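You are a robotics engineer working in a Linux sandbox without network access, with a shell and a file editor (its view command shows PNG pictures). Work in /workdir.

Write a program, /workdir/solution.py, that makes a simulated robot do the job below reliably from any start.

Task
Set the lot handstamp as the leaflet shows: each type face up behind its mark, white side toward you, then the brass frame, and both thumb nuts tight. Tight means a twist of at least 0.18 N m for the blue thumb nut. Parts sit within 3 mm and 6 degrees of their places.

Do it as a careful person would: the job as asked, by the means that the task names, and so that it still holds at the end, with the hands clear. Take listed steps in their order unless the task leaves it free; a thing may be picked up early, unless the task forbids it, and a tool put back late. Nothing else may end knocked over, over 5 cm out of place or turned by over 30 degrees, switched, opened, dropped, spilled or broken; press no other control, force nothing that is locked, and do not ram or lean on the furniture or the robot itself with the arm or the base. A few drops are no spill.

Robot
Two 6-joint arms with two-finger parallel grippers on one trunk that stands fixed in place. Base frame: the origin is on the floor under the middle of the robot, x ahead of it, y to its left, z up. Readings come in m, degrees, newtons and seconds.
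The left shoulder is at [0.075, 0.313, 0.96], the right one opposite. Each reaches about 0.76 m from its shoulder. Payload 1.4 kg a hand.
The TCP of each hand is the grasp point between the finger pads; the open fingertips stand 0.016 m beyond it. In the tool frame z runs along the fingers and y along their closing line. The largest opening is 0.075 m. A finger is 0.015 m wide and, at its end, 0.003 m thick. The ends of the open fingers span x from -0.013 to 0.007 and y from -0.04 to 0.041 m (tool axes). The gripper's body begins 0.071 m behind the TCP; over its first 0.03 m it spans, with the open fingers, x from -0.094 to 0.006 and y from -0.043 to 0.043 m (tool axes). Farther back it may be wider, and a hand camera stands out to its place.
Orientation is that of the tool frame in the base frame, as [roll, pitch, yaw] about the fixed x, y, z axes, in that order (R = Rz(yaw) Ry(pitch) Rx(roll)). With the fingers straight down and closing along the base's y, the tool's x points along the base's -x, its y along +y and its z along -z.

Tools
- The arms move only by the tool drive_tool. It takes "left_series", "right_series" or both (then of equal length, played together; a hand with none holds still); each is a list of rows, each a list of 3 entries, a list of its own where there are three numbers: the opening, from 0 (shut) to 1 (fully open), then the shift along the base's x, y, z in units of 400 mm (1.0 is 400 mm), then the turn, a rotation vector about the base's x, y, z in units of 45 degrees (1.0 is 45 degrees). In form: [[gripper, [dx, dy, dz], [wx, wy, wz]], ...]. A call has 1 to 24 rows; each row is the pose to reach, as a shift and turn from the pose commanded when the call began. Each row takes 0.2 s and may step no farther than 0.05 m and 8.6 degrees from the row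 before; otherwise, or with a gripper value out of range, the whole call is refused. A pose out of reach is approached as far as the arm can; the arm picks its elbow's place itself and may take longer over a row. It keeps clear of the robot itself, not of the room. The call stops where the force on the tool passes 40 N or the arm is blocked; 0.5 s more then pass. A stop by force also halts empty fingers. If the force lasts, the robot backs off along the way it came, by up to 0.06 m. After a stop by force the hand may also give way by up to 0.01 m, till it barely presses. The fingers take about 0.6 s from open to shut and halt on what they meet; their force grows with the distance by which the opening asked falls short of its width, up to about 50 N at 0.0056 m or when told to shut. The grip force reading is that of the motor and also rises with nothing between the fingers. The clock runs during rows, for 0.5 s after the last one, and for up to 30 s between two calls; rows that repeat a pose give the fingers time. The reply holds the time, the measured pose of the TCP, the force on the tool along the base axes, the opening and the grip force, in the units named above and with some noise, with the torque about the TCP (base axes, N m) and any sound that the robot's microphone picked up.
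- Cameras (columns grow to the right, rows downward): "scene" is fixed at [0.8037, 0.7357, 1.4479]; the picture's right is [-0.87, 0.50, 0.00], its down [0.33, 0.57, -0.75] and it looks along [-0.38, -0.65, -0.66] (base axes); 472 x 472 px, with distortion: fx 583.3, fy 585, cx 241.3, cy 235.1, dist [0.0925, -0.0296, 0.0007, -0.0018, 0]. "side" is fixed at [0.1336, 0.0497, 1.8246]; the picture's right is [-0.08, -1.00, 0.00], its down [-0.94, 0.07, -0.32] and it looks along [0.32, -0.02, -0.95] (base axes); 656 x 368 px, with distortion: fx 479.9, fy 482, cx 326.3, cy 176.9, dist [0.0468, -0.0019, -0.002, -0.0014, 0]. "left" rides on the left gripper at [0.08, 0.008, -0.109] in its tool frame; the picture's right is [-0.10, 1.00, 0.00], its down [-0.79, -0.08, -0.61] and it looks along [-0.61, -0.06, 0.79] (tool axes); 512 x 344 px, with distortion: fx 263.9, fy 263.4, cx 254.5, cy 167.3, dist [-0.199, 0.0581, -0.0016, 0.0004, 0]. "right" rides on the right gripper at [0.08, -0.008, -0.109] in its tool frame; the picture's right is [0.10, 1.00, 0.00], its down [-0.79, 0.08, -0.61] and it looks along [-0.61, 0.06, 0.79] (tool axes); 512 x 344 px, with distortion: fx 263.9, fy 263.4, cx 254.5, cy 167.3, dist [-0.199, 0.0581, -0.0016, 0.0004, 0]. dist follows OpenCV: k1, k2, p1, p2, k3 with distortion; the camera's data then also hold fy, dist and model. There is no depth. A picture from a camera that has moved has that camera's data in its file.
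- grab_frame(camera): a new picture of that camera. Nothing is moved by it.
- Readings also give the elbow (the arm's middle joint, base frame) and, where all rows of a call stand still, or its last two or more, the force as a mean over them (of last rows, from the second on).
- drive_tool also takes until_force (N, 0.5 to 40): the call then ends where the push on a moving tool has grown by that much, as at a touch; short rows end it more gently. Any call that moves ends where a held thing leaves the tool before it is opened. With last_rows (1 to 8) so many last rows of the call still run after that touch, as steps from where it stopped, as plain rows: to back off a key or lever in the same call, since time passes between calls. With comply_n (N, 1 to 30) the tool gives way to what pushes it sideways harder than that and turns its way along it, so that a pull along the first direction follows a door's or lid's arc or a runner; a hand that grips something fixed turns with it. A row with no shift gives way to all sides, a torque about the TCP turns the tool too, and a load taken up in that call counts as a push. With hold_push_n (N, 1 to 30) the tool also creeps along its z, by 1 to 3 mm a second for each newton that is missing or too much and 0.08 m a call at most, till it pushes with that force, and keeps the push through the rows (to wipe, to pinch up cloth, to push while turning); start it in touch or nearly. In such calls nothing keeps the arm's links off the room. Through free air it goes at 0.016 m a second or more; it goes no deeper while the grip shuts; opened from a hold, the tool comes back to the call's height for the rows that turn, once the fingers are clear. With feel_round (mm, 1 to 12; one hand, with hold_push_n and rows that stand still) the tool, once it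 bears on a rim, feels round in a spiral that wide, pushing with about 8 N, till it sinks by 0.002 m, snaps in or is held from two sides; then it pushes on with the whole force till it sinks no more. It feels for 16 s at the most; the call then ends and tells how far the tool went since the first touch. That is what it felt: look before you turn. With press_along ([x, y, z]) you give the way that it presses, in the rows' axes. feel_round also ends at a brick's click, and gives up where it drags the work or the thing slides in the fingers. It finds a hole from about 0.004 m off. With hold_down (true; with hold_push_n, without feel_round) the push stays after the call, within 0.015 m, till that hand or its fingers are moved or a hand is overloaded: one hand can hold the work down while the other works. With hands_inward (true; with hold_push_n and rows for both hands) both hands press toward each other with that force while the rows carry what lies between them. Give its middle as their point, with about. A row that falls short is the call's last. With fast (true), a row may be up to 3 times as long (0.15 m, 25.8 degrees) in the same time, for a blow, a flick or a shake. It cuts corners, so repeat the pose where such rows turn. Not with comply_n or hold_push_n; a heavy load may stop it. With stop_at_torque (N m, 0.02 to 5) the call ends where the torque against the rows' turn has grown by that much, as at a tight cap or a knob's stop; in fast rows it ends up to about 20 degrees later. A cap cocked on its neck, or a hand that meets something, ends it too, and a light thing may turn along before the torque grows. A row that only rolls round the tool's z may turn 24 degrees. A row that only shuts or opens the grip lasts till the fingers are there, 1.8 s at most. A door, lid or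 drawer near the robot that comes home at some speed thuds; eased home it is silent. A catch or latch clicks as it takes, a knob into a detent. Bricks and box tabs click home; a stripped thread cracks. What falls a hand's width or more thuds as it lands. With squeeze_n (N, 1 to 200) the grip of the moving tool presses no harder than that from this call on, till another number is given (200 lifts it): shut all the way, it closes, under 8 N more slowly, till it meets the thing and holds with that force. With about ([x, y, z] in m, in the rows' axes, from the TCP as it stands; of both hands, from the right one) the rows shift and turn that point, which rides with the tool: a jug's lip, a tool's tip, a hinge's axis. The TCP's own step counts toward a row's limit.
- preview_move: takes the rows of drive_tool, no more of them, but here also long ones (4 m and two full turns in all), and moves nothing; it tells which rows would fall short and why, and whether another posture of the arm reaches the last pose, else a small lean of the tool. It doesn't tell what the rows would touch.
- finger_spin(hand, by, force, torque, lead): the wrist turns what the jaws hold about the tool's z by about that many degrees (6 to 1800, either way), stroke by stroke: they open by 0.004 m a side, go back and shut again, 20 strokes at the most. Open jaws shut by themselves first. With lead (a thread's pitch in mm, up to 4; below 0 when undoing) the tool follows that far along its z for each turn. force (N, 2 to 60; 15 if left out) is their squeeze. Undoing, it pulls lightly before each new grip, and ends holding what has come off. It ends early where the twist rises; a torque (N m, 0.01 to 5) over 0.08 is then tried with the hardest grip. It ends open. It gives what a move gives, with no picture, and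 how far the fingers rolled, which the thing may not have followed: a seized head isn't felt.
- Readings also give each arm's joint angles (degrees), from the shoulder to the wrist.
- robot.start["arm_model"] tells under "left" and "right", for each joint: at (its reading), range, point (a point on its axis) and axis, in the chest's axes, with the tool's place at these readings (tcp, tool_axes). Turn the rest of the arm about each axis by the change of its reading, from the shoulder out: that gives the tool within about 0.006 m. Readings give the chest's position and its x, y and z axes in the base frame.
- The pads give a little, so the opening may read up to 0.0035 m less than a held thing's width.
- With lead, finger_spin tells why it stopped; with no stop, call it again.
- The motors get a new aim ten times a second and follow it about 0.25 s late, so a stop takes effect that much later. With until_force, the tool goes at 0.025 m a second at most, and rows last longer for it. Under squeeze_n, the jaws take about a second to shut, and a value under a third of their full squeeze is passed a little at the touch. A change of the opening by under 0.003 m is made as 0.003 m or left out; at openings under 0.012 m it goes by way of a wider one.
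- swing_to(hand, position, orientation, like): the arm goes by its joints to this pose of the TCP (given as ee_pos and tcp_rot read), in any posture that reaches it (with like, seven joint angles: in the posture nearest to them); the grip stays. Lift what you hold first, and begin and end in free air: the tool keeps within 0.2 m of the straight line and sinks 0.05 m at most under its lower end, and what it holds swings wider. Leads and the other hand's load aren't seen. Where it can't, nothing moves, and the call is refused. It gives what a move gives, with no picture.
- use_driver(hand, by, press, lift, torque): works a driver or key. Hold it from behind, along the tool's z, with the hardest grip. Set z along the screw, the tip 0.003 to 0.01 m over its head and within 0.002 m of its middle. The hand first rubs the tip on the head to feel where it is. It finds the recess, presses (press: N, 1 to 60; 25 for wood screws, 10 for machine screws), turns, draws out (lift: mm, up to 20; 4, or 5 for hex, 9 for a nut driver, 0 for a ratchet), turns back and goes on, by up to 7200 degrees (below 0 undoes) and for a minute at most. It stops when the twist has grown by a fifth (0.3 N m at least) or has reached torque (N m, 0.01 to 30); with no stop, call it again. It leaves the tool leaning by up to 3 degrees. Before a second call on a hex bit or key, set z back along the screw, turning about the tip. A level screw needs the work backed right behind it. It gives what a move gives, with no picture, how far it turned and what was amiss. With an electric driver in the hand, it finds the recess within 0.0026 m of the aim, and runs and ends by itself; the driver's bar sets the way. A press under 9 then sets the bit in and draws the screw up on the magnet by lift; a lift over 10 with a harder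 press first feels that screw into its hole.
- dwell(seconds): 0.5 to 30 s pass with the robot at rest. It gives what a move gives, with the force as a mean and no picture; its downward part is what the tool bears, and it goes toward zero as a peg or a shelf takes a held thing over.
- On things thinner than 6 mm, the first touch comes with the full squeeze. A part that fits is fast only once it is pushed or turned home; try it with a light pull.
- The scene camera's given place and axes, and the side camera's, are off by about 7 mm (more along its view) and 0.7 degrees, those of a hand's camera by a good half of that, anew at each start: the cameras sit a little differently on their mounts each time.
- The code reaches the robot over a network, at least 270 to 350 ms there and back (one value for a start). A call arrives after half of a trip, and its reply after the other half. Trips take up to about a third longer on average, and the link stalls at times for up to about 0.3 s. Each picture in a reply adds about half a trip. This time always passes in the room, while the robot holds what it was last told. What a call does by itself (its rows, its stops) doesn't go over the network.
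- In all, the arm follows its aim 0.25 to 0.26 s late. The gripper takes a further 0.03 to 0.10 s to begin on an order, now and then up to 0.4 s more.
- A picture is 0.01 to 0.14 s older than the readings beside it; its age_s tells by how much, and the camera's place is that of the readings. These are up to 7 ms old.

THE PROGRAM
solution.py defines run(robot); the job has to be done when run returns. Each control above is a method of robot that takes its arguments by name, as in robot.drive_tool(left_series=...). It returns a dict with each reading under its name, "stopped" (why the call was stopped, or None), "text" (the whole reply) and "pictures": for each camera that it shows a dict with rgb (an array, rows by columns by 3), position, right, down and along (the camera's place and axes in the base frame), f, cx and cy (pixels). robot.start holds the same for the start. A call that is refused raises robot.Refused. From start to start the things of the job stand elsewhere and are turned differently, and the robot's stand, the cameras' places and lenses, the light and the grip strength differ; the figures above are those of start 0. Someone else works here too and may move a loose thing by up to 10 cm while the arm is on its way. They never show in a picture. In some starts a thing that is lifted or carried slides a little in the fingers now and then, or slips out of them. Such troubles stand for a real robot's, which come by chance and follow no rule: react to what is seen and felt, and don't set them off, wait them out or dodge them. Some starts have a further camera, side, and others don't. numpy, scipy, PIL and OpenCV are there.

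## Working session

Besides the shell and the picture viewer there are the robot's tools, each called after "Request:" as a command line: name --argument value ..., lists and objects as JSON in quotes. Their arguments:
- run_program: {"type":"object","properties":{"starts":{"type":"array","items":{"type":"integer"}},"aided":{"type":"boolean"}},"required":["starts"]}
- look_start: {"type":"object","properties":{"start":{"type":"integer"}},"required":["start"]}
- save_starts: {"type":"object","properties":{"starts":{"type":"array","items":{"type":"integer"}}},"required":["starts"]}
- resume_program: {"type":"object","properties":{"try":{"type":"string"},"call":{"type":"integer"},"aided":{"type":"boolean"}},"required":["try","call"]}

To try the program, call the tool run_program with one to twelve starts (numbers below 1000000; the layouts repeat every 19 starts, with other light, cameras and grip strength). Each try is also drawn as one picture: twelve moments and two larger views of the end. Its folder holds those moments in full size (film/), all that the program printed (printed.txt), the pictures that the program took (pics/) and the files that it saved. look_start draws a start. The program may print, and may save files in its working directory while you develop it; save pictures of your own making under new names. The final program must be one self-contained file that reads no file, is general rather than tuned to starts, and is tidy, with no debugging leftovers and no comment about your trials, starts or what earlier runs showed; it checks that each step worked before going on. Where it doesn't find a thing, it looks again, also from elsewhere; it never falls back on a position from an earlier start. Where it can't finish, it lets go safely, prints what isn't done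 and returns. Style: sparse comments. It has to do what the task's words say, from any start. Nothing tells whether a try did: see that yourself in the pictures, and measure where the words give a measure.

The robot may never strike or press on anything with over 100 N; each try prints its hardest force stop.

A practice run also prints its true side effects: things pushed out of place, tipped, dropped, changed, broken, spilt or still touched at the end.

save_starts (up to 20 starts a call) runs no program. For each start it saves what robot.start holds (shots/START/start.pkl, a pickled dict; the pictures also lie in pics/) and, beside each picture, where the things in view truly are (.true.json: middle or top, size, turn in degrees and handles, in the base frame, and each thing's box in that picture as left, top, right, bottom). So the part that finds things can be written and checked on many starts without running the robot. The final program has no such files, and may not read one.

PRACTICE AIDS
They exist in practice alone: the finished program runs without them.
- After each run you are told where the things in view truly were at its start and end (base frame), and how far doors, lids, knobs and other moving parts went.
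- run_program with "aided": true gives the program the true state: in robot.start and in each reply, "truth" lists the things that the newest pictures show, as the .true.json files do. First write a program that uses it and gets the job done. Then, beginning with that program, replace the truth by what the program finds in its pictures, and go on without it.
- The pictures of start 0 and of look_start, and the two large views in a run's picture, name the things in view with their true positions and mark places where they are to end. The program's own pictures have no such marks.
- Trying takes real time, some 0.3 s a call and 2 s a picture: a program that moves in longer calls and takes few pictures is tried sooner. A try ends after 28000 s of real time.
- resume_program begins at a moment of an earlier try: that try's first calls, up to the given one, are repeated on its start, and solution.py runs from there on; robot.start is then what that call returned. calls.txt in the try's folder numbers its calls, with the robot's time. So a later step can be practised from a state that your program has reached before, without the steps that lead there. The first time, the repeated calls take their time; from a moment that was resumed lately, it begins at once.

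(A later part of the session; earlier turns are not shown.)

```bash
cd /workdir && ls -la . src tmp | head -100 && cat mk.sh && cat src/a_geom.py src/b_model.py
```

```text
.:
total 168
drwxr-xr-x  9 agent agent  4096 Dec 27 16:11 .
drwxr-xr-x 22 root  root   4096 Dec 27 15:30 ..
drwxr-xr-x  2 agent agent  4096 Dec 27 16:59 __pycache__
-rw-r--r--  1 agent agent 48602 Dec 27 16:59 core.py
-rw-r--r--  1 agent agent  3340 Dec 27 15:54 geo.py
-rw-r--r--  1 agent agent  1425 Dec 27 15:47 kin.py
-rw-r--r--  1 agent agent  2177 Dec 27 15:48 lib0.py
-rwxr-xr-x  1 agent agent   131 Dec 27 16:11 mk.sh
-rw-r--r--  1 agent agent  2077 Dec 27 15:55 model0.py
drwxr-xr-x  2 agent agent  4096 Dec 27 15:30 pics
drwxr-xr-x 24 agent agent  4096 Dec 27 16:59 runs
drwxr-xr-x 21 agent agent  4096 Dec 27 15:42 shots
-rw-r--r--  1 agent agent 56206 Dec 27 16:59 solution.py
drwxr-xr-x  2 agent agent  4096 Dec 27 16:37 src
drwxr-xr-x  3 agent agent  4096 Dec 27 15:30 start0
drwxr-xr-x  2 agent agent  4096 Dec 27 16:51 tmp
-rw-r--r--  1 agent agent  4907 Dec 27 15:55 trk.py

src:
total 96
drwxr-xr-x 2 agent agent  4096 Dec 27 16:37 .
drwxr-xr-x 9 agent agent  4096 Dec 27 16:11 ..
-rw-r--r-- 1 agent agent  1799 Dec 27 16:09 a_geom.py
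-rw-r--r-- 1 agent agent 10008 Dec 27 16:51 b_model.py
-rw-r--r-- 1 agent agent 13880 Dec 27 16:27 c_vision.py
-rw-r--r-- 1 agent agent 11699 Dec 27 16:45 d_arm.py
-rw-r--r-- 1 agent agent  6119 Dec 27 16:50 dev.py
-rw-r--r-- 1 agent agent  2569 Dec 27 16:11 e_plan.py
-rw-r--r-- 1 agent agent  8647 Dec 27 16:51 f_job.py
-rw-r--r-- 1 agent agent  2200 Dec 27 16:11 x1.py
-rw-r--r-- 1 agent agent  1318 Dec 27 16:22 x2.py
-rw-r--r-- 1 agent agent   999 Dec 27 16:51 x3.py
-rw-r--r-- 1 agent agent  1488 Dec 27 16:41 x4.py
-rw-r--r-- 1 agent agent  1485 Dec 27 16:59 x5.py

tmp:
total 32428
drwxr-xr-x 2 agent agent    4096 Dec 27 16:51 .
drwxr-xr-x 9 agent agent    4096 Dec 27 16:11 ..
-rw-r--r-- 1 agent agent    1216 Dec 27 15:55 G.pkl
-rw-r--r-- 1 agent agent     416 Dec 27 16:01 V.npy
-rw-r--r-- 1 agent agent    1555 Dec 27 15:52 ba0.py
-rw-r--r-- 1 agent agent    3891 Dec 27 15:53 ba1.py
-rw-r--r-- 1 agent agent    2089 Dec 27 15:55 ba2.py
-rw-r--r-- 1 agent agent    2355 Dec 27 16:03 c1.py
-rw-r--r-- 1 agent agent    1082 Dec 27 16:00 f1.py
-rw-r--r-- 1 agent agent    3956 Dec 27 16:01 f2.py
-rw-r--r-- 1 agent agent    1713 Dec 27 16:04 g1.py
-rw-r--r-- 1 agent agent    1087 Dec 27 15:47 k1.py
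-rw-r--r-- 1 agent agent    1163 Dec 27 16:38 k2.py
-rw-r--r-- 1 agent agent    1087 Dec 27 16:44 k3.py
-rw-r--r-- 1 agent agent   27835 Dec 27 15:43 list.txt
-rw-r--r-- 1 agent agent 1209071 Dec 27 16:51 m1.png
-rw-r--r-- 1 agent agent 2868134 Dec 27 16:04 m2.png
-rw-r--r-- 1 agent agent 2058658 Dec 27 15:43 m_scene_0.png
-rw-r--r-- 1 agent agent 2263387 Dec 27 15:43 m_scene_1.png
-rw-r--r-- 1 agent agent 2259537 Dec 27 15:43 m_scene_2.png
-rw-r--r-- 1 agent agent  379931 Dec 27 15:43 m_scene_3.png
-rw-r--r-- 1 agent agent 2250039 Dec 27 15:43 m_side_0.png
-rw-r--r-- 1 agent agent 2335257 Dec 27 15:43 m_side_1.png
-rw-r--r-- 1 agent agent 2349732 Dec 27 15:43 m_side_2.png
-rw-r--r-- 1 agent agent  392537 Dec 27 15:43 m_side_3.png
-rw-r--r-- 1 agent agent     630 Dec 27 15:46 mm.py
-rw-r--r-- 1 agent agent    1073 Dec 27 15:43 mont.py
-rw-r--r-- 1 agent agent     457 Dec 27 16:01 mount10.pkl
-rw-r--r-- 1 agent agent     990 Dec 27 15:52 o1.py
-rw-r--r-- 1 agent agent     388 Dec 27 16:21 p1.py
-rw-r--r-- 1 agent agent     416 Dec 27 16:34 p2.py
-rw-r--r-- 1 agent agent  357984 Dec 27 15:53 poses.pkl
-rw-r--r-- 1 agent agent 4410324 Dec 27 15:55 poses2.pkl
-rw-r--r-- 1 agent agent 4410324 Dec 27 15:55 poses3.pkl
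-rw-r--r-- 1 agent agent 1142071 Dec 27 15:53 sift.pkl
-rw-r--r-- 1 agent agent    2634 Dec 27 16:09 t1.py
-rw-r--r-- 1 agent agent     767 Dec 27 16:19 t2.py
-rw-r--r-- 1 agent agent 3402845 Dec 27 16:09 v1.png
-rw-r--r-- 1 agent agent  961366 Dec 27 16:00 v2.png
-rw-r--r-- 1 agent agent     286 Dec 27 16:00 z.py
-rw-r--r-- 1 agent agent    1254 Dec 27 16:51 z2.py
#!/bin/bash
cd /workdir; cat src/[a-h]_*.py > core.py; cat core.py src/dev.py "$@" > solution.py; python -m py_compile solution.py
"""Sets the lot handstamp: eight types, the brass frame and two thumb nuts.

Lengths are in mm. The work frame lies on the stamp board under the middle of
the block, with x away from the robot, y to its left and z up.
"""
import itertools

import cv2
import numpy as np
from numpy.linalg import inv, norm, solve
from scipy.optimize import linear_sum_assignment
from scipy.spatial.transform import Rotation

DEG = np.pi / 180
X, Y, Z = np.eye(3)


# ---------------------------------------------------------------- geometry

def turn(vector):
    return Rotation.from_rotvec(vector).as_matrix()


def pose(place=(0, 0, 0), axes=np.eye(3)):
    T = np.eye(4)
    T[:3, :3], T[:3, 3] = axes, place
    return T


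def yawed(place, degrees):
    return pose(place, turn(Z * degrees * DEG))


def shifted(T, shift):
    return pose(shift) @ T


def nudged(T, step):
    """T after a shift and a turn about its own origin, both in outer axes."""
    return pose(T[:3, 3] + step[:3], turn(step[3:]) @ T[:3, :3])


def gap(A, B):
    """The step that nudges B into A."""
    R = A[..., :3, :3] @ np.swapaxes(B[..., :3, :3], -1, -2)
    angle = Rotation.from_matrix(R.reshape(-1, 3, 3)).as_rotvec().reshape(R.shape[:-1])
    return np.concatenate([A[..., :3, 3] - B[..., :3, 3], angle], -1)


def carried(T, points):
    return points @ np.swapaxes(T[..., :3, :3], -1, -2) + T[..., None, :3, 3]


def skew(v):
    return np.cross(np.eye(3), v)


def lever(arm):
    """Maps a step of one point to the step of a point rigidly `arm` away."""
    return np.block([[np.eye(3), -skew(arm)], [np.zeros((3, 3)), np.eye(3)]])


def spread(mm, degrees):
    return np.diag(np.r_[np.broadcast_to(mm, 3), np.broadcast_to(degrees, 3) * DEG] ** 2)


def unit(v):
    return v / (norm(v, axis=-1, keepdims=True) + 1e-12)


# ------------------------------------------------------------------- model

LINE = 'LOT47293'
PITCH = 14.2
SLOT_FLOOR, BLOCK_TOP, STUD_TOP, STUD_Y = 16.0, 25.0, 43.0, 94.0
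TYPE_TOP, FRAME_THICK, NUT_THICK = 33.5, 8.0, 13.0
TABLE = -12.0
RACKS = [(-45, 1), (17, 1), (-45, -1)]
RACK_PLACES = np.array([(x, side * y) for x, side in RACKS for y in (173, 217, 261, 305)], float)
NUT_PLACES = np.array([(25, -195), (25, -265)], float)
FRAME_PLACE = (115, -213, 12)

# Strokes of the type faces, as (y, x) pairs.
GLYPHS = {
    'L': [[(-4.4, 6), (-4.4, -6), (4.4, -6)]],
    'O': [[(-2.2, 6), (2.2, 6), (4.4, 3.6), (4.4, -3.6), (2.2, -6), (-2.2, -6), (-4.4, -3.6),
           (-4.4, 3.6), (-2.2, 6)]],
    'T': [[(-4.4, 6), (4.4, 6)], [(0, 6), (0, -6)]],
    'E': [[(4.4, 6), (-4.4, 6), (-4.4, -6), (4.4, -6)], [(-4.4, 0), (2.4, 0)]],
    'F': [[(4.4, 6), (-4.4, 6), (-4.4, -6)], [(-4.4, 0), (2.4, 0)]],
    '1': [[(-3, 3.2), (0, 6), (0, -6)], [(-3.2, -6), (3.2, -6)]],
    '2': [[(-4.4, 3.5), (-2, 6), (2, 6), (4.4, 3.5), (3.5, 1), (-4.4, -6), (4.4, -6)]],
    '3': [[(-4.4, 6), (4.4, 6), (0, 1), (4.4, -1), (4.4, -4), (2.2, -6), (-4.4, -6)]],
    '4': [[(2.2, -6), (2.2, 6), (-4.4, -2.2), (4.4, -2.2)]],
    '5': [[(4.4, 6), (-4.4, 6), (-4.4, 0.8), (2.4, 0.8), (4.4, -1.2), (4.4, -4), (2.2, -6),
           (-4.4, -6)]],
    '7': [[(-4.4, 6), (4.4, 6), (-2, -6)]],
    '9': [[(4.4, 0), (-2.2, 0), (-4.4, 2), (-4.4, 4), (-2.2, 6), (2.2, 6), (4.4, 4), (4.4, -3),
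           (1.5, -6), (-3, -6)]],
}

# Rough colours of upward faces and of flanks.
COLOURS = {
    'table': [(200, 175, 100), (200, 175, 100)], 'board': [(175, 167, 142), (135, 120, 85)],
    'type': [(36, 38, 42), (28, 30, 33)], 'label': [(200, 200, 195), (200, 200, 195)],
    'red': [(200, 70, 45), (150, 45, 30)], 'metal': [(150, 155, 162), (125, 120, 95)],
    'wood': [(135, 100, 72), (115, 84, 55)], 'rail': [(160, 128, 95), (115, 88, 62)],
    'cradle': [(68, 76, 86), (25, 27, 30)], 'paper': [(215, 215, 212), (200, 202, 198)],
    'brass': [(140, 108, 22), (125, 85, 12)], 'nut': [(32, 64, 150), (26, 53, 125)],
    'hole': [(12, 24, 60), (12, 24, 60)], 'unsure': [(85, 92, 100), (85, 92, 100)],
}
MATERIALS = list(COLOURS)
TABLE_TOP, UNSURE, METAL, BLACK = (MATERIALS.index(m) for m in ('table', 'unsure', 'metal', 'type'))
LOG_COLOURS = np.log(np.array(list(COLOURS.values()), float))
CORNERS = np.array(list(itertools.product((-1, 1), repeat=3)), float)
BOX_EDGES = np.array([(i, j) for i in range(8) for j in range(i) if bin(i ^ j).count('1') == 1])


def box(xs, ys, zs, material='unsure', T=np.eye(4)):
    """A box from its spans; a single number stands for a span of plus and minus that."""
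    spans = np.array([(-s, s) if np.isscalar(s) else s for s in (xs, ys, zs)], float)
    return T @ pose(spans.mean(1)), np.abs(np.diff(spans)[:, 0]) / 2, MATERIALS.index(material)


def prism(radius, sides, zs, material, place=(0, 0, 0)):
    return [box(radius, radius * np.tan(np.pi / sides), zs, material, yawed(place, a))
            for a in np.arange(0, 180, 360 / sides)]


class Boxes:
    def __init__(self, boxes):
        self.T, self.half, self.material = (np.array(column) for column in zip(*boxes))

    def __len__(self):
        return len(self.T)

    def placed(self, T):
        return list(zip(T @ self.T, self.half, self.material))

    def around(self, point, reach):
        """The boxes near a point, and those that are large."""
        near = norm(np.maximum(np.abs(self.origins(point)) - self.half, 0), axis=1) < reach
        keep = near | (self.half.max(1) > 130)
        return Boxes(zip(self.T[keep], self.half[keep], self.material[keep]))

    def local(self, vectors):
        axes = self.T[:, :3, :3].transpose(1, 0, 2).reshape(3, -1).astype(np.float32)
        return (vectors.astype(np.float32) @ axes).reshape(len(vectors), len(self), 3)

    def origins(self, point):
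        return np.einsum('mji,mj->mi', self.T[:, :3, :3], point - self.T[:, :3, 3]).astype(np.float32)

    def cast(self, origin, rays):
        """Range, box and outward normal of what each ray meets first."""
        d = self.local(rays)
        rate = 1 / np.where(np.abs(d) < 1e-9, np.float32(1e-9), d)
        middle, reach = -self.origins(origin) * rate, np.abs(rate) * self.half.astype(np.float32)
        lo, hi = middle - reach, middle + reach
        enter = np.maximum(np.maximum(lo[..., 0], lo[..., 1]), lo[..., 2])
        leave = np.minimum(np.minimum(hi[..., 0], hi[..., 1]), hi[..., 2])
        enter = np.where((enter <= leave) & (enter > 0), enter, np.inf)
        each, first = np.arange(len(rays)), enter.argmin(1)
        axis = lo[each, first].argmax(1)
        return enter[each, first], first, -self.T[first, :3, axis] * np.sign(d[each, first, axis])[:, None]

    def distance(self, points):
        """Signed distance from each point to the nearest box."""
        d = np.abs(self.local(points) + self.origins(np.zeros(3))) - self.half.astype(np.float32)
        deepest = np.maximum(np.maximum(d[..., 0], d[..., 1]), d[..., 2])
        d = np.maximum(d, 0) ** 2
        return (np.sqrt(d[..., 0] + d[..., 1] + d[..., 2]) + np.minimum(deepest, 0)).min(1)


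class Body:
    """A rigid thing: how it looks, what it fills, and where it is believed to be."""

    def __init__(self, name, kind, looks, solid, T, doubt):
        self.name, self.kind = name, kind
        self.looks, self.solid = Boxes(looks), Boxes(solid)
        self.T, self.doubt = T, doubt
        self.holder = None
        self.seated = False
        self.print_edges = np.empty((0, 2, 3))


def make_board():
    looks = [box((-200, 500), (-340, 800), (-50, TABLE), 'table'),
             box((-75.5, 207), 329, (TABLE, 0), 'board')]
    for s in (-1, 1):
        looks += [box(33.4, (s * 113.2, s * 120.8), (0, 10), 'cradle'),
                  box((85.5, 143.5), (s * 80 - 218, s * 80 - 208), (0, 12), 'rail')]
        looks += [box((k * 26, k * 33.4), (s * 83.3, s * 113.2), (0, 10), 'cradle') for k in (-1, 1)]
        looks += [box((x + s * 12.7, x + s * 17.8), (k * 158, k * 320), (0, 3), 'rail') for x, k in RACKS]
    carton = box((25, 400), (368, 800), (TABLE, 185))
    return Body('board', 'fixed', looks, looks + [carton], pose(), spread(0.01, 0.002))


def make_leaflet():
    sheet = box((0, 3), (-92, 328.5), (0, 297), 'paper', pose((66.5, 0, 2), turn(Y * 15 * DEG)))
    looks = [sheet, box((71.5, 200), (-92, 328.5), (0, 4)), box((65.5, 70.5), (-92, 328.5), (0, 0.7))]
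    return Body('leaflet', 'fixed', looks, [sheet, box((110, 205), (-92, 328.5), (0, 170))],
                pose(), spread((0.7, 0.7, 0.3), 0.15))


def make_block():
    top = (SLOT_FLOOR, BLOCK_TOP - 0.2)
    solid = [box(24.5, 111.5, (0, SLOT_FLOOR), 'wood')]
    looks = [box((-22.8, -12.4), 57, (top[1], BLOCK_TOP), 'paper')]
    for s in (-1, 1):
        solid += [box((s * 12.4, s * 24), 110.4, top, 'metal'),
                  box(12.4, (s * 56.8, s * 110.4), top, 'metal')]
        solid += prism(2.6, 8, (top[1], STUD_TOP), 'unsure', (0, s * STUD_Y, 0))
        looks += [box((s * 12.38, s * 12.4), 56.8, top, 'wood'), box(12.4, (s * 56.78, s * 56.8), top, 'wood')]
    return Body('block', 'fixed', solid + looks, solid, pose(), spread((0.5, 0.5, 0.05), (0.02, 0.02, 0.2)))


def make_type(glyph, T):
    foot = box(12, 6.8, (0, 9), 'type')
    looks = [foot, box(8, 6.8, (9, TYPE_TOP), 'type'), box((-8.15, -8), 6.1, (17.7, 32.4), 'label')]
    for stroke in GLYPHS[glyph]:
        for (y0, x0), (y1, x1) in zip(stroke, stroke[1:]):
            looks.append(box((-0.7, np.hypot(x1 - x0, y1 - y0) + 0.7), 0.9, (TYPE_TOP, 35.3), 'red',
                             yawed((x0, y0, 0), np.arctan2(y1 - y0, x1 - x0) / DEG)))
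    solid = [foot, box(8, 6.8, (9, TYPE_TOP)), box(7, 5.4, (TYPE_TOP, 35.5))]
    return Body('type ' + glyph, 'type', looks, solid, T, spread((1, 1, 0.3), (0.5, 0.5, 3)))


def make_frame(T):
    solid, holes = [], []
    for s in (-1, 1):
        solid += [box((s * 9, s * 20), 110.4, (0, FRAME_THICK), 'brass'),
                  box(9, (s * 57.3, s * 110.4), (0, FRAME_THICK), 'brass')]
    return Body('brass frame', 'frame', solid + holes, solid, T, spread((2, 2, 0.3), (0.3, 0.1, 1)))


def make_nut(name, T):
    solid = prism(13, 12, (3, NUT_THICK), 'nut') + prism(6, 8, (0, 3), 'unsure')
    return Body(name, 'nut', solid + prism(2.7, 8, (12, NUT_THICK + 0.02), 'hole'), solid, T, spread((2, 2, 0.3), (0.5, 0.5, 5)))


# A finger's outline in the tool frame: x, thickness outward from its pad, z.
FINGER_OUTLINES = np.array([
    [(6.1, 24.8, -53.7), (5.9, 7.5, -11.5), (5.6, 2.9, 16.3), (4.2, 0.7, 17.6), (-7.3, 0, 14.5),
     (-44, 1.7, -28.2)],
    [(5.8, 23.1, -49.1), (5.6, 7.5, -11.4), (5.5, 2.6, 16.3), (4.6, 0.1, 16.5), (-8.1, -0.2, 13.8),
     (-43.9, 1.5, -28.4)]])
# Sections across a finger: z, least x, thickness.
FINGER_SECTIONS = np.array([(16, -6.5, 2.7), (-12, -30, 7.5), (-29, -44, 14.5), (-54, -66, 25),
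                            (-71, -80, 25)], float)


def finger_points(opening, levels, spacing):
    points = []
    for z in levels:
        back, thick = (np.interp(-z, -FINGER_SECTIONS[:, 0], FINGER_SECTIONS[:, k]) for k in (1, 2))
        for x in np.linspace(back, 6, int(np.ceil((6 - back) / spacing)) + 1):
            points += [(x, s * (opening / 2 + t), z) for s in (-1, 1) for t in (0, thick)]
    return np.array(points)


def hand_balls(opening):
    """Centres and radii of balls that cover the hand, with more to spare farther from the tips."""
    tips = finger_points(opening, (16, 12, 8, 4, 0, -5, -10), 5)
    roots = finger_points(opening, (-18, -29, -42, -56), 14)
    palm = np.array(list(itertools.product(np.linspace(-84, -2, 5), np.linspace(-36, 36, 4), (-81, -95))))
    stalk = np.linspace((0, 0, -125), (80, 0, -112), 5)
    wrist = np.linspace((-44, 0, -125), (-44, 0, -240), 5)
    parts = (tips, 0), (roots, 3), (palm, 14), (stalk, 24), (wrist, 44)
    return np.vstack([p for p, _ in parts]), np.concatenate([np.full(len(p), r) for p, r in parts])
```

```bash
cd /workdir && cat src/c_vision.py src/d_arm.py
```

```text
# ------------------------------------------------------------------ vision

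CONTRAST = np.array([[1 / 3, 1 / 3, 1 / 3], [2.5, 0, -2.5], [-2, 4, -2]])


class View:
    """A picture of a hand camera, with that camera's pose T."""

    def __init__(self, picture, T):
        self.T = T
        self.rgb = np.asarray(picture['rgb'])
        self.smooth = cv2.GaussianBlur(self.rgb.astype(np.float32), (0, 0), 0.5)
        self.focal = np.array([picture['f'], picture.get('fy', picture['f'])], float)
        self.centre = np.array([picture['cx'], picture['cy']], float)
        self.dist = np.array(picture.get('dist', np.zeros(5)), float)
        self.hidden = np.zeros(self.rgb.shape[:2], np.uint8)

    @property
    def place(self):
        return self.T[:3, 3]

    def project(self, points):
        p = (points - self.place) @ self.T[:3, :3]
        xy = p[..., :2] / np.maximum(p[..., 2:], 1)
        xy = xy / np.maximum(norm(xy, axis=-1, keepdims=True) / 3, 1)
        x, y = xy[..., 0], xy[..., 1]
        k1, k2, p1, p2, k3 = self.dist
        r = x * x + y * y
        g = 1 + r * (k1 + r * (k2 + r * k3))
        return np.stack([x * g + 2 * p1 * x * y + p2 * (r + 2 * x * x),
                         y * g + 2 * p2 * x * y + p1 * (r + 2 * y * y)], -1) * self.focal + self.centre

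    def rays(self, pixels):
        flat = ((np.asarray(pixels, float) - self.centre) / self.focal).reshape(-1, 1, 2)
        xy = cv2.undistortPointsIter(flat, np.eye(3), self.dist, None, None, (3, 30, 1e-9))[:, 0]
        return unit(np.c_[xy, np.ones(len(xy))]) @ self.T[:3, :3].T

    def on_level(self, pixels, z):
        rays = self.rays(pixels)
        return self.place + rays * ((z - self.place[2]) / np.minimum(rays[:, 2], -1e-3))[:, None]

    def shows(self, points, margin=4):
        uv = np.round(self.project(points)).astype(int)
        size = np.array(self.hidden.shape[::-1])
        inside = ((uv >= margin) & (uv < size - margin)).all(-1)
        uv = np.clip(uv, 0, size - 1)
        ahead = (points - self.place) @ self.T[:3, 2] > 30
        return inside & ahead & (self.hidden[uv[..., 1], uv[..., 0]] == 0)

    def hide_hand(self, tool, opening):
        fingers = finger_points(opening, np.linspace(16.5, -71, 22), 6)
        palm = np.array(list(itertools.product(np.linspace(-94, 6, 9), np.linspace(-60, 60, 9), (-58, -100))))
        near = [fingers[(fingers[:, 1] * s > 0) & (np.abs(fingers[:, 2] - z) < 6.5)]
                for s in (-1, 1) for z in np.arange(12, -70, -7)]
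        for points in near + [palm]:
            hull = cv2.convexHull(np.round(self.project(carried(tool, points))).astype(np.int32))
            cv2.fillConvexPoly(self.hidden, hull, 1)
        self.hidden = cv2.dilate(self.hidden, np.ones((5, 5), np.uint8))

    def sample(self, uv, image=None):
        uv = uv.astype(np.float32)
        return cv2.remap(self.smooth if image is None else image, uv[..., 0], uv[..., 1], cv2.INTER_CUBIC,
                         borderMode=cv2.BORDER_REPLICATE)

    def across(self, points, tangents):
        """Pixels of edge points, the edges' normals there, and pixels moved per mm."""
        uv = self.project(points)
        motion = np.stack([self.project(points + 0.01 * axis) - uv for axis in np.eye(3)], 1) / 0.01
        along = unit(np.einsum('nk,nkj->nj', tangents, motion))
        normal = np.c_[-along[:, 1], along[:, 0]]
        return uv, normal, np.einsum('nkj,nj->nk', motion, normal)

    def seek(self, uv, normal, expected, shiny, reach):
        """Offsets along the normals to edges of the expected contrast, and their weights."""
        steps = np.arange(-reach - 2, reach + 2.01, 0.5)
        line = uv[:, None] + steps[None, :, None] * normal[:, None]
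        side = np.c_[normal[:, 1], -normal[:, 0]][:, None]
        profile = sum(self.sample(line + k * side) for k in (-1, 0, 1)) / 3
        logs = np.log(np.maximum(profile, 0) + 8)
        found = (logs[:, 6:] - logs[:, :-6]) @ CONTRAST.T
        alike = (unit(found) * unit(expected)[:, None]).sum(2) > 0.4
        same_hue = (unit(found[..., 1:]) * unit(expected[:, 1:])[:, None]).sum(2) > 0.6
        good = (norm(found, axis=2) > 0.12) & (alike | shiny[:, None] & same_hue)
        slope = norm(profile[:, 4:-2] - profile[:, 2:-4], axis=2)
        before, here, after = slope[:, :-2], slope[:, 1:-1], slope[:, 2:]
        peak = (here >= before) & (here > after) & (here > 4) & good[:, 1:-1]
        offset = steps[4:-4] + 0.25 * (after - before) / np.maximum(2 * here - before - after, 1e-6)
        merit = np.minimum(here / (slope.max(1, keepdims=True) + 1e-6), 0.6)
        merit = np.where(peak, merit * np.exp(-0.85 * np.minimum((offset / reach) ** 2, 9)), 0)
        each, best = np.arange(len(uv)), merit.argmax(1)
        weight = (merit[each, best] > 0) * np.minimum(here[each, best] / 25, 1)
        offset = np.where(weight > 0, offset[each, best], reach)
        middle = len(steps) // 2
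        self.lit = profile[:, middle - 4:middle + 5].max((1, 2)) > 32
        return offset, weight


class Edges:
    """Points on those edges of some bodies that should show in a view."""

    def __init__(self, view, bodies, spacing=3.0, only=None):
        self.bodies = bodies
        wanted = np.array([only is None or body in only for body in bodies])
        scene = Boxes([b for body in bodies for b in body.looks.placed(body.T)])
        owner = np.repeat(np.arange(len(bodies)), [12 * len(body.looks) for body in bodies])
        ends = carried(scene.T, scene.half[:, None] * CORNERS)[:, BOX_EDGES].reshape(-1, 2, 3)
        start, span = ends[:, 0], ends[:, 1] - ends[:, 0]
        length = norm(span, axis=1)
        nearest = np.clip(((view.place - start) * span).sum(1) / length ** 2, 0, 1)
        distance = norm(start + span * nearest[:, None] - view.place, axis=1)
        count = np.minimum(length / distance * view.focal[0] / (spacing * (1 + (length > 30))), 70).astype(int)
        count *= wanted[owner] & ~np.isin(scene.material, [TABLE_TOP, UNSURE]).repeat(12)
        edge = np.repeat(np.arange(len(count)), count)
        part = (np.arange(len(edge)) - np.repeat(np.cumsum(count) - count, count) + 0.5) / count[edge]
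        points, tangents, owner = start[edge] + span[edge] * part[:, None], unit(span[edge]), owner[edge]
        for i in np.flatnonzero(wanted):
            printed = bodies[i].print_edges
            points = np.vstack([points, carried(bodies[i].T, printed[:, 0])])
            tangents = np.vstack([tangents, printed[:, 1] @ bodies[i].T[:3, :3].T])
            owner = np.r_[owner, np.full(len(printed), i)]
        some = np.flatnonzero(view.shows(points))
        sight = points[some] - view.place
        some = some[scene.cast(view.place, unit(sight))[0] > norm(sight, axis=1) - 0.4]
        rays = unit(points[some] - view.place)
        aside = unit(np.cross(rays, tangents[some]))
        colours, kinds = [], []
        for pixels in (-1.3, -0.15, 0.15, 1.3):
            reach, first, normal = scene.cast(view.place, rays + aside * pixels / view.focal[0])
            colours.append(LOG_COLOURS[scene.material[first], (normal[:, 2] < 0.7).astype(int)])
            kinds.append(np.where(np.isfinite(reach), scene.material[first], UNSURE))
        colours, kinds = np.array(colours), np.array(kinds)
        expected = (colours[3] - colours[0]) @ CONTRAST.T
        expected[some >= len(edge)] = X
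        keep = ((kinds[0] == kinds[1]) & (kinds[2] == kinds[3]) & (kinds != UNSURE).all(0)
                & (norm(colours[0] - colours[1], axis=1) < 0.6) & (norm(colours[2] - colours[3], axis=1) < 0.6)
                & (norm(expected, axis=1) > 0.45))
        some = some[keep]
        self.owner, self.expected = owner[some], expected[keep]
        self.shiny = ((kinds == METAL).any(0) & (kinds != BLACK).all(0))[keep]
        back = inv(np.array([body.T for body in bodies]))[self.owner]
        self.points = carried(back, points[some, None])[:, 0]
        self.tangents = (back[:, :3, :3] @ tangents[some, :, None])[..., 0]

    def __len__(self):
        return len(self.owner)

    def measure(self, view, poses, reach):
        """Offsets, weights, points, and each offset's change per mm that its point moves."""
        T = poses[self.owner]
        points = carried(T, self.points[:, None])[:, 0]
        uv, normal, rate = view.across(points, (T[:, :3, :3] @ self.tangents[..., None])[..., 0])
        return *view.seek(uv, normal, self.expected, self.shiny, reach), points, rate


EDGE_WEIGHT = 2.5


def share_of(fits, lit, rate):
    """How many edge points could be judged, and the share that fit in the worse direction."""
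    judged = fits | lit
    tells = unit(rate[:, :2]) ** 2
    return judged.sum(), ((fits @ tells + 2 * fits.sum() / max(judged.sum(), 1)) / (judged @ tells + 2)).min()


def align(view, edges, expected, doubt, reaches):
    """Moves the camera alone onto the edges; gives the share of them that fit."""
    poses = np.array([body.T for body in edges.bodies])
    for reach in reaches:
        offset, weight, points, rate = edges.measure(view, poses, reach)
        weight = EDGE_WEIGHT * weight / (1 + (offset / (0.3 * reach)) ** 2) * min(1, (3 / reach) ** 2)
        J = -np.c_[rate, np.cross(points - view.place, rate)]
        view.T = nudged(view.T, solve(J.T @ (J * weight[:, None]) + inv(doubt),
                                      J.T @ (weight * offset) + solve(doubt, gap(expected, view.T))))
    return share_of(np.abs(offset) < 1, view.lit, rate)[1]


def adjust(view, edges, expected, doubt, reaches):
    """Fits camera and bodies together.

    Gives the camera's doubt and, for each body in view, its pose, its doubt, how
    many of its edge points were tried and the share that fit.
    """
    seen = np.unique(edges.owner)
    poses = np.array([body.T for body in edges.bodies])
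    column = 6 + 6 * np.searchsorted(seen, edges.owner)[:, None] + np.arange(6)
    held = np.array([body.holder is not None for body in edges.bodies])
    before, first = poses.copy(), view.T.copy()
    for reach in reaches:
        offset, weight, points, rate = edges.measure(view, poses, reach)
        weight = EDGE_WEIGHT * weight / (1 + (offset / (0.3 * reach)) ** 2) * min(1, (3 / reach) ** 2)
        J = np.zeros((len(edges), 6 + 6 * len(seen)))
        J[:, :6] = -np.c_[rate, np.cross(points - view.place, rate)] * ~held[edges.owner, None]
        own = np.c_[rate, np.cross(points - poses[edges.owner, :3, 3], rate)]
        np.put_along_axis(J, column, own, 1)
        H, g = J.T @ (J * weight[:, None]), J.T @ (weight * offset)
        ride = view.T @ inv(first)
        priors = [(doubt, gap(expected, view.T))]
        priors += [(edges.bodies[i].doubt, gap(ride @ before[i] if held[i] else before[i], poses[i])) for i in seen]
        for k, (prior, pull) in enumerate(priors):
            part = slice(6 * k, 6 * k + 6)
            H[part, part] += inv(prior)
            g[part] += solve(prior, pull)
        step = solve(H, g).reshape(-1, 6)
        ride = nudged(view.T, step[0]) @ inv(view.T)
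        view.T = ride @ view.T
        for i, own_step in zip(seen, step[1:]):
            poses[i] = nudged(poses[i], own_step)
            if held[i]:
                poses[i] = ride @ poses[i]
    C = inv(H)
    fits = np.abs(offset) < 1
    found = {edges.bodies[i]: (poses[i], C[6 * k:6 * k + 6, 6 * k:6 * k + 6],
                               *share_of(*(a[edges.owner == i] for a in (fits, view.lit, rate))))
             for k, i in enumerate(seen, 1)}
    return C[:6, :6], found


def learn_marks(view, block):
    """Edge points of the marks printed along the slot, each with its tangent."""
    x, y = np.meshgrid(np.arange(-20.5, -14, 1.5), np.arange(-55, 55, 0.1), indexing='ij')
    points = np.stack([x, y, np.full_like(x, BLOCK_TOP)], -1)
    placed = carried(block.T, points)
    shade = np.log(np.maximum(view.sample(view.project(placed)).mean(-1), 1))
    slope = np.roll(shade, -4, 1) - np.roll(shade, 4, 1)
    steep = cv2.GaussianBlur(np.abs(slope), (9, 1), 0)
    peak = (steep >= cv2.dilate(steep, np.ones((1, 11)))) & (steep > 0.2) & view.shows(placed) & (np.abs(y) < 54)
    return np.stack([points[peak], -np.sign(slope[peak])[:, None] * X], 1)


def fit_mount(shots, mount, mirror, rng):
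    """Finds the camera's true place on the hand from the outlines of the fingers."""
    doubt = spread((3.5, 2.5, 4.5), 0.25)

    def outline(opening):
        points, tangents = [], []
        for corners, s in zip(FINGER_OUTLINES, (-mirror, mirror)):
            corners = corners * (1, s, 1) + (0, s * opening / 2, 0)
            for a, b, n in zip(corners, corners[1:], (24, 14, 2, 5, 24)):
                points.append(a + (b - a) * (np.arange(n)[:, None] + 1.5) / (n + 2))
                tangents.append(np.tile(unit(b - a) * s, (n, 1)))
        return np.vstack(points), np.vstack(tangents)

    def refine(T, reaches):
        for reach in reaches:
            H, g, score = inv(doubt), solve(doubt, gap(mount, T)), 0
            for view, opening in shots:
                view.T = T
                points, tangents = outline(opening)
                uv, normal, rate = view.across(points, tangents)
                brighter = np.tile(CONTRAST @ (1, 0.95, 0.8), (len(uv), 1))
                offset, weight = view.seek(uv, normal, brighter, np.zeros(len(uv), bool), reach)
                weight = weight / (1 + (offset / (0.3 * reach)) ** 2) * (uv[:, 1] < 250)
                J = -np.c_[rate, np.cross(points - view.place, rate)]
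                H, g = H + 4 * J.T @ (J * weight[:, None]), g + 4 * J.T @ (weight * offset)
                score += weight.mean() / len(shots)
            T = nudged(T, solve(H, g))
        return score, T

    tries = [refine(shifted(mount, rng.normal(0, (3, 2, 4))), (8, 5, 3, 2)) for _ in range(25)]
    return refine(max(tries, key=lambda t: t[0])[1], (2, 2))


# -------------------------------------------------------------------- arms

JOINTS = [0, 1, 3, 4, 5, 6]
PLAY = np.array([0.45, 1.55, 1.1, 0.9, 0.7, 0.7]) * DEG
BACKLASH = 0.14 * DEG
STIFFNESS = np.array([80, 80, 80, 10, 10, 10]) * 1000.0
TREMBLE = PLAY * (1, 1, -1, 1, 1, 1)
DOWN = np.diag([-1.0, 1.0, -1.0])
FULL_OPENING = 75.0


class Arm:
    """One arm with its camera. Its joint offsets and its place are learnt from what it sees."""

    def __init__(self, robot, side):
        self.robot, self.side = robot, side
        self.mirror = 1 if side == 'left' else -1
        model = robot.start['arm_model'][side]
        chest = np.array(robot.start['chest position'])
        self.zero = np.radians(model['at'])[JOINTS]
        self.limits = np.radians(model['range'])[JOINTS].T
        self.pivots = (np.array(model['point'])[JOINTS] + chest) * 1000
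        self.axes = unit(np.array(model['axis'])[JOINTS])
        self.zero_pose = pose((np.array(model['tcp']) + chest) * 1000,
                              Rotation.from_matrix(np.transpose(model['tool_axes'])).as_matrix())
        self.base = pose()
        self.offsets, self.slack = np.zeros(6), np.zeros(6)
        self.doubt = np.zeros((18, 18))
        self.doubt[:6, :6] = spread(30, (0.4, 0.4, 2))
        self.doubt[6:, 6:] = np.diag(np.r_[np.array([1, 1, 1, 2, 2, 3]) * DEG, np.full(6, BACKLASH)] ** 2)
        self.reading, self.held, self.grip = self.zero, None, None
        self.read(robot.start)
        self.aim, self.sag = self.reading.copy(), np.zeros(6)
        self.asked = self.opening
        picture = robot.start['pictures'][side]
        camera = pose(np.array(picture['position']) * 1000, Rotation.from_matrix(
            np.transpose([picture[k] for k in ('right', 'down', 'along')])).as_matrix())
        self.mount = inv(self.forward(self.reading)[0]) @ camera

    def forward(self, q):
        """Tool poses in the base frame and their Jacobians."""
        shape = q.shape[:-1]
        R, t, pivots, axes = np.broadcast_to(np.eye(3), shape + (3, 3)), np.zeros(shape + (3,)), [], []
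        for i, (pivot, axis) in enumerate(zip(self.pivots, self.axes)):
            pivots.append(R @ pivot + t)
            axes.append(R @ axis)
            K, angle = skew(axis), (q[..., i] - self.zero[i])[..., None, None]
            R = R @ (np.eye(3) + np.sin(angle) * K + (1 - np.cos(angle)) * (K @ K))
            t = pivots[-1] - R @ pivot
        T = np.zeros(shape + (4, 4))
        T[..., :3, :3], T[..., :3, 3], T[..., 3, 3] = R, t, 1
        T = T @ self.zero_pose
        pivots, axes = np.stack(pivots, -2), np.stack(axes, -2)
        J = np.concatenate([np.cross(axes, T[..., None, :3, 3] - pivots), axes], -1)
        return T, np.swapaxes(J, -1, -2), pivots

    def inverse(self, goals, q):
        """Joint angles for tool poses in the base frame, and how far they miss."""
        q = np.broadcast_to(q, goals.shape[:-2] + (6,)).copy()
        scale = np.array([1, 1, 1, 200, 200, 200])
        for _ in range(30):
            T, J, _ = self.forward(q)
            miss, J = gap(goals, T) * scale, J * scale[:, None]
            if np.abs(miss).max() < 0.01:
                break
            Jt = np.swapaxes(J, -1, -2)
            step = solve(Jt @ J + 20 * np.eye(6), Jt @ miss[..., None])[..., 0]
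            q = np.clip(q + step / np.maximum(np.abs(step).max(-1, keepdims=True) / 0.5, 1), *self.limits)
        return q, norm(miss, axis=-1)

    def joints_for(self, goals):
        """True joint angles for tool poses in the work frame, and the room left to the arm's limits in mm."""
        goals = inv(self.base) @ goals
        q = np.tile(np.array([0, 30, 95, 45, 90, 0]) * DEG, goals.shape[:-2] + (1,))
        out = carried(goals, np.array([[-44.0, 0, -166]]))[..., 0, :] - self.pivots[0]
        heading = np.arctan2(out[..., 1], out[..., 0])
        facing = np.arctan2(-goals[..., 1, 0], -goals[..., 0, 0])
        q[..., 0] = -self.mirror * heading
        q[..., 5] = np.clip(self.mirror * ((facing - heading + np.pi) % (2 * np.pi) - np.pi), -2, 2)
        q, miss = self.inverse(goals, q)
        pivots = self.forward(q)[2]
        links = norm(np.diff(pivots[..., 1:4, :], axis=-2), axis=-1).sum(-1)
        stretch = links - norm(pivots[..., 3, :] - pivots[..., 1, :], axis=-1)
        to_limit = np.minimum(q - self.offsets - self.limits[0], self.limits[1] - q + self.offsets).min(-1)
        return q, np.where(miss < 0.5, np.minimum(stretch, 3 * to_limit / DEG), -miss)

    def tools_at(self, q):
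        return self.base @ self.forward(q)[0]

    @property
    def joints(self):
        return self.reading + self.offsets + self.slack

    @property
    def tool(self):
        return self.tools_at(self.joints)

    def read(self, reply):
        self.reply = reply
        T = pose(np.array(reply[self.side + '_ee_pos']) * 1000,
                 Rotation.from_euler('xyz', reply[self.side + '_tcp_rot'], degrees=True).as_matrix())
        reading = self.inverse(T, np.radians(reply[self.side + '_joint angles'])[JOINTS])[0]
        moved, self.reading = np.abs(reading - self.reading), reading
        self.opening = reply[self.side + '_opening'] * 1000
        kept = np.r_[np.ones(12), np.exp(-moved / (0.5 * DEG))]
        self.slack *= kept[12:]
        self.doubt = self.doubt * np.outer(kept, kept) + np.diag(
            np.r_[np.zeros(6), 3e-6 * moved.mean() + 1e-5 * moved, (1 - kept[12:] ** 2) * BACKLASH ** 2])
        self.carry()
        return reply

    def carry(self):
        if self.held:
            self.held.T = self.tool @ self.grip

    def sensitivity(self):
        """How the camera's pose changes with what is learnt."""
        T, J, _ = self.forward(self.joints)
        tool = self.base @ T
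        camera = tool @ self.mount
        J = lever(camera[:3, 3] - tool[:3, 3]) @ np.kron(np.eye(2), self.base[:3, :3]) @ J
        return np.hstack([lever(camera[:3, 3]), J, J])

    def camera_doubt(self):
        H = self.sensitivity()
        return H @ self.doubt @ H.T + spread(0.15, 0.05)

    def learn(self, camera, doubt):
        H, before = self.sensitivity(), self.camera_doubt()
        gain = self.doubt @ H.T @ inv(before)
        for _ in range(2):
            step = gain @ gap(camera, self.tool @ self.mount)
            self.base = pose(step[:3], turn(step[3:6])) @ self.base
            self.offsets, self.slack = self.offsets + step[6:12], self.slack + step[12:]
        self.doubt = self.doubt - gain @ (before - doubt) @ gain.T

    def picture(self):
        view = View(self.robot.grab_frame(camera=self.side)['pictures'][self.side], self.tool @ self.mount)
        view.hide_hand(self.tool, self.opening)
        return view

    def send(self, aims, openings, **options):
        """Drives through these joint aims; stops early where the robot does."""
        openings = np.broadcast_to(openings, len(aims))
        for first in range(0, len(aims), 24):
            steps = gap(self.forward(aims[first:first + 24])[0], self.forward(self.aim)[0])
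            rows = [[float(np.clip(o / FULL_OPENING, 0, 1)), (s[:3] / 400).tolist(), (s[3:] / DEG / 45).tolist()]
                    for s, o in zip(steps, openings[first:])]
            self.read(self.robot.drive_tool(**{self.side + '_series': rows}, **options))
            self.aim, self.asked = aims[first:first + 24][-1], openings[first:first + 24][-1]
            if self.reply['stopped']:
                self.aim = self.reading + self.sag
                return False
        return True

    def follow(self, path, opening=None, touching=False, **options):
        """Follows true joint angles, leading each joint by the lag of its friction."""
        path = path - self.offsets - self.slack
        lead = np.clip(self.aim - self.reading - self.sag, -PLAY / 2, PLAY / 2)
        aims, last = [], self.reading
        for q in path:
            share = np.clip(np.abs(q - last) / (0.15 * DEG), 0, 1)
            lead = lead + share * (np.sign(q - last) * PLAY / 2 - lead)
            aims.append(q + self.sag + lead)
            last = q
        aims = self.in_rows(np.array(aims))
        done = self.send(aims, self.asked if opening is None else opening, **options)
        if done and not touching:
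            self.sag += 0.6 * np.sign(path[-1] - self.reading) * np.clip(np.abs(path[-1] - self.reading) - 0.3 * DEG, 0, 2 * DEG)
        return done

    def pushing(self, q, force):
        """How far the aims must lie beyond these joint angles for the tool to push with a force."""
        force = np.asarray(force, float) @ self.base[:3, :3]
        return (force[..., None, :] @ self.forward(q)[1][..., :3, :])[..., 0, :] / STIFFNESS

    def tremble(self, tools, forces=(0, 0, 0), strength=1.0, fade=8):
        """Goes through tool poses, one to a row, with a tremor that frees the joints of their friction."""
        forces = np.broadcast_to(forces, (len(tools), 3))
        rows = np.minimum(np.arange(len(tools) + fade + 1), len(tools) - 1)
        q = self.inverse(inv(self.base) @ np.array(tools), self.joints)[0]
        aims = (q - self.offsets - self.slack + self.sag + self.pushing(q, forces))[rows]
        sizes = np.r_[np.full(len(tools), strength), np.linspace(strength, 0.55, fade), 0]
        return self.send(aims + (sizes * (-1) ** np.arange(len(rows)))[:, None] * TREMBLE, self.asked)

    def poise(self, goal, within=0.6, tries=4):
        """Brings the tool to rest at a pose in free air, as closely as the readings can tell."""
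        for _ in range(tries):
            self.tremble([goal] * 2, strength=1.3)
            miss = gap(goal, self.tool)
            self.sag += 0.6 * (self.inverse(inv(self.base) @ goal, self.joints)[0] - self.joints)
            if norm(miss[:3] * (1, 1, 0.5)) < within:
                break
        return miss

    def in_rows(self, aims):
        rows = [self.aim]
        for aim in aims:
            fine = self.forward(np.linspace(rows[-1], aim, 9))[0]
            steps = gap(fine[1:], fine[:-1])
            n = 8 * max(norm(steps[:, :3], axis=1).max() / 45, norm(steps[:, 3:], axis=1).max() / (8 * DEG))
            rows += list(np.linspace(rows[-1], aim, int(n) + 2)[1:])
        return np.array(rows[1:])

    def line(self, start, goal, pace, ease=True):
        """True joint angles along a straight move, about `pace` mm to a row."""
        step = gap(goal, start)
        n = int(max(norm(step[:3]), 250 * norm(step[3:])) / pace) + 1 + ease
        shares = np.arange(1, n + 1) / n
        if ease:
            shares = np.sin(shares * np.pi / 2)
        return self.inverse(inv(self.base) @ np.array([nudged(start, step * s) for s in shares]), self.joints)[0]

    def paced(self, knots, pace=32):
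        """True joint angles along a way through some knots, slow at both ends."""
        fine = np.vstack([np.linspace(a, b, 12, endpoint=False) for a, b in zip(knots, knots[1:])] + [knots[-1:]])
        tools = self.forward(fine)[0]
        steps = gap(tools[1:], tools[:-1])
        way = np.r_[0, np.cumsum(np.maximum(norm(steps[:, :3], axis=1), 250 * norm(steps[:, 3:], axis=1)) + 1e-6)]
        ends = np.minimum([0.3 * pace, 0.15 * pace, 0.7 * pace], way[-1] * np.array([0.25, 0.1, 0.3]))
        middle = way[-1] - ends[0] - ends[2]
        stops = np.r_[ends[0] + np.linspace(0, middle, int(middle / pace) + 2), way[-1] - ends[1], way[-1]]
        return np.transpose([np.interp(stops, way, joint) for joint in fine.T])

    def slide(self, goal, pace=20, **options):
        return self.follow(self.line(self.tool, goal, pace), **options)

    def set_opening(self, opening, rows=2, **options):
        return self.send(np.tile(self.aim, (rows, 1)), opening, **options)
```

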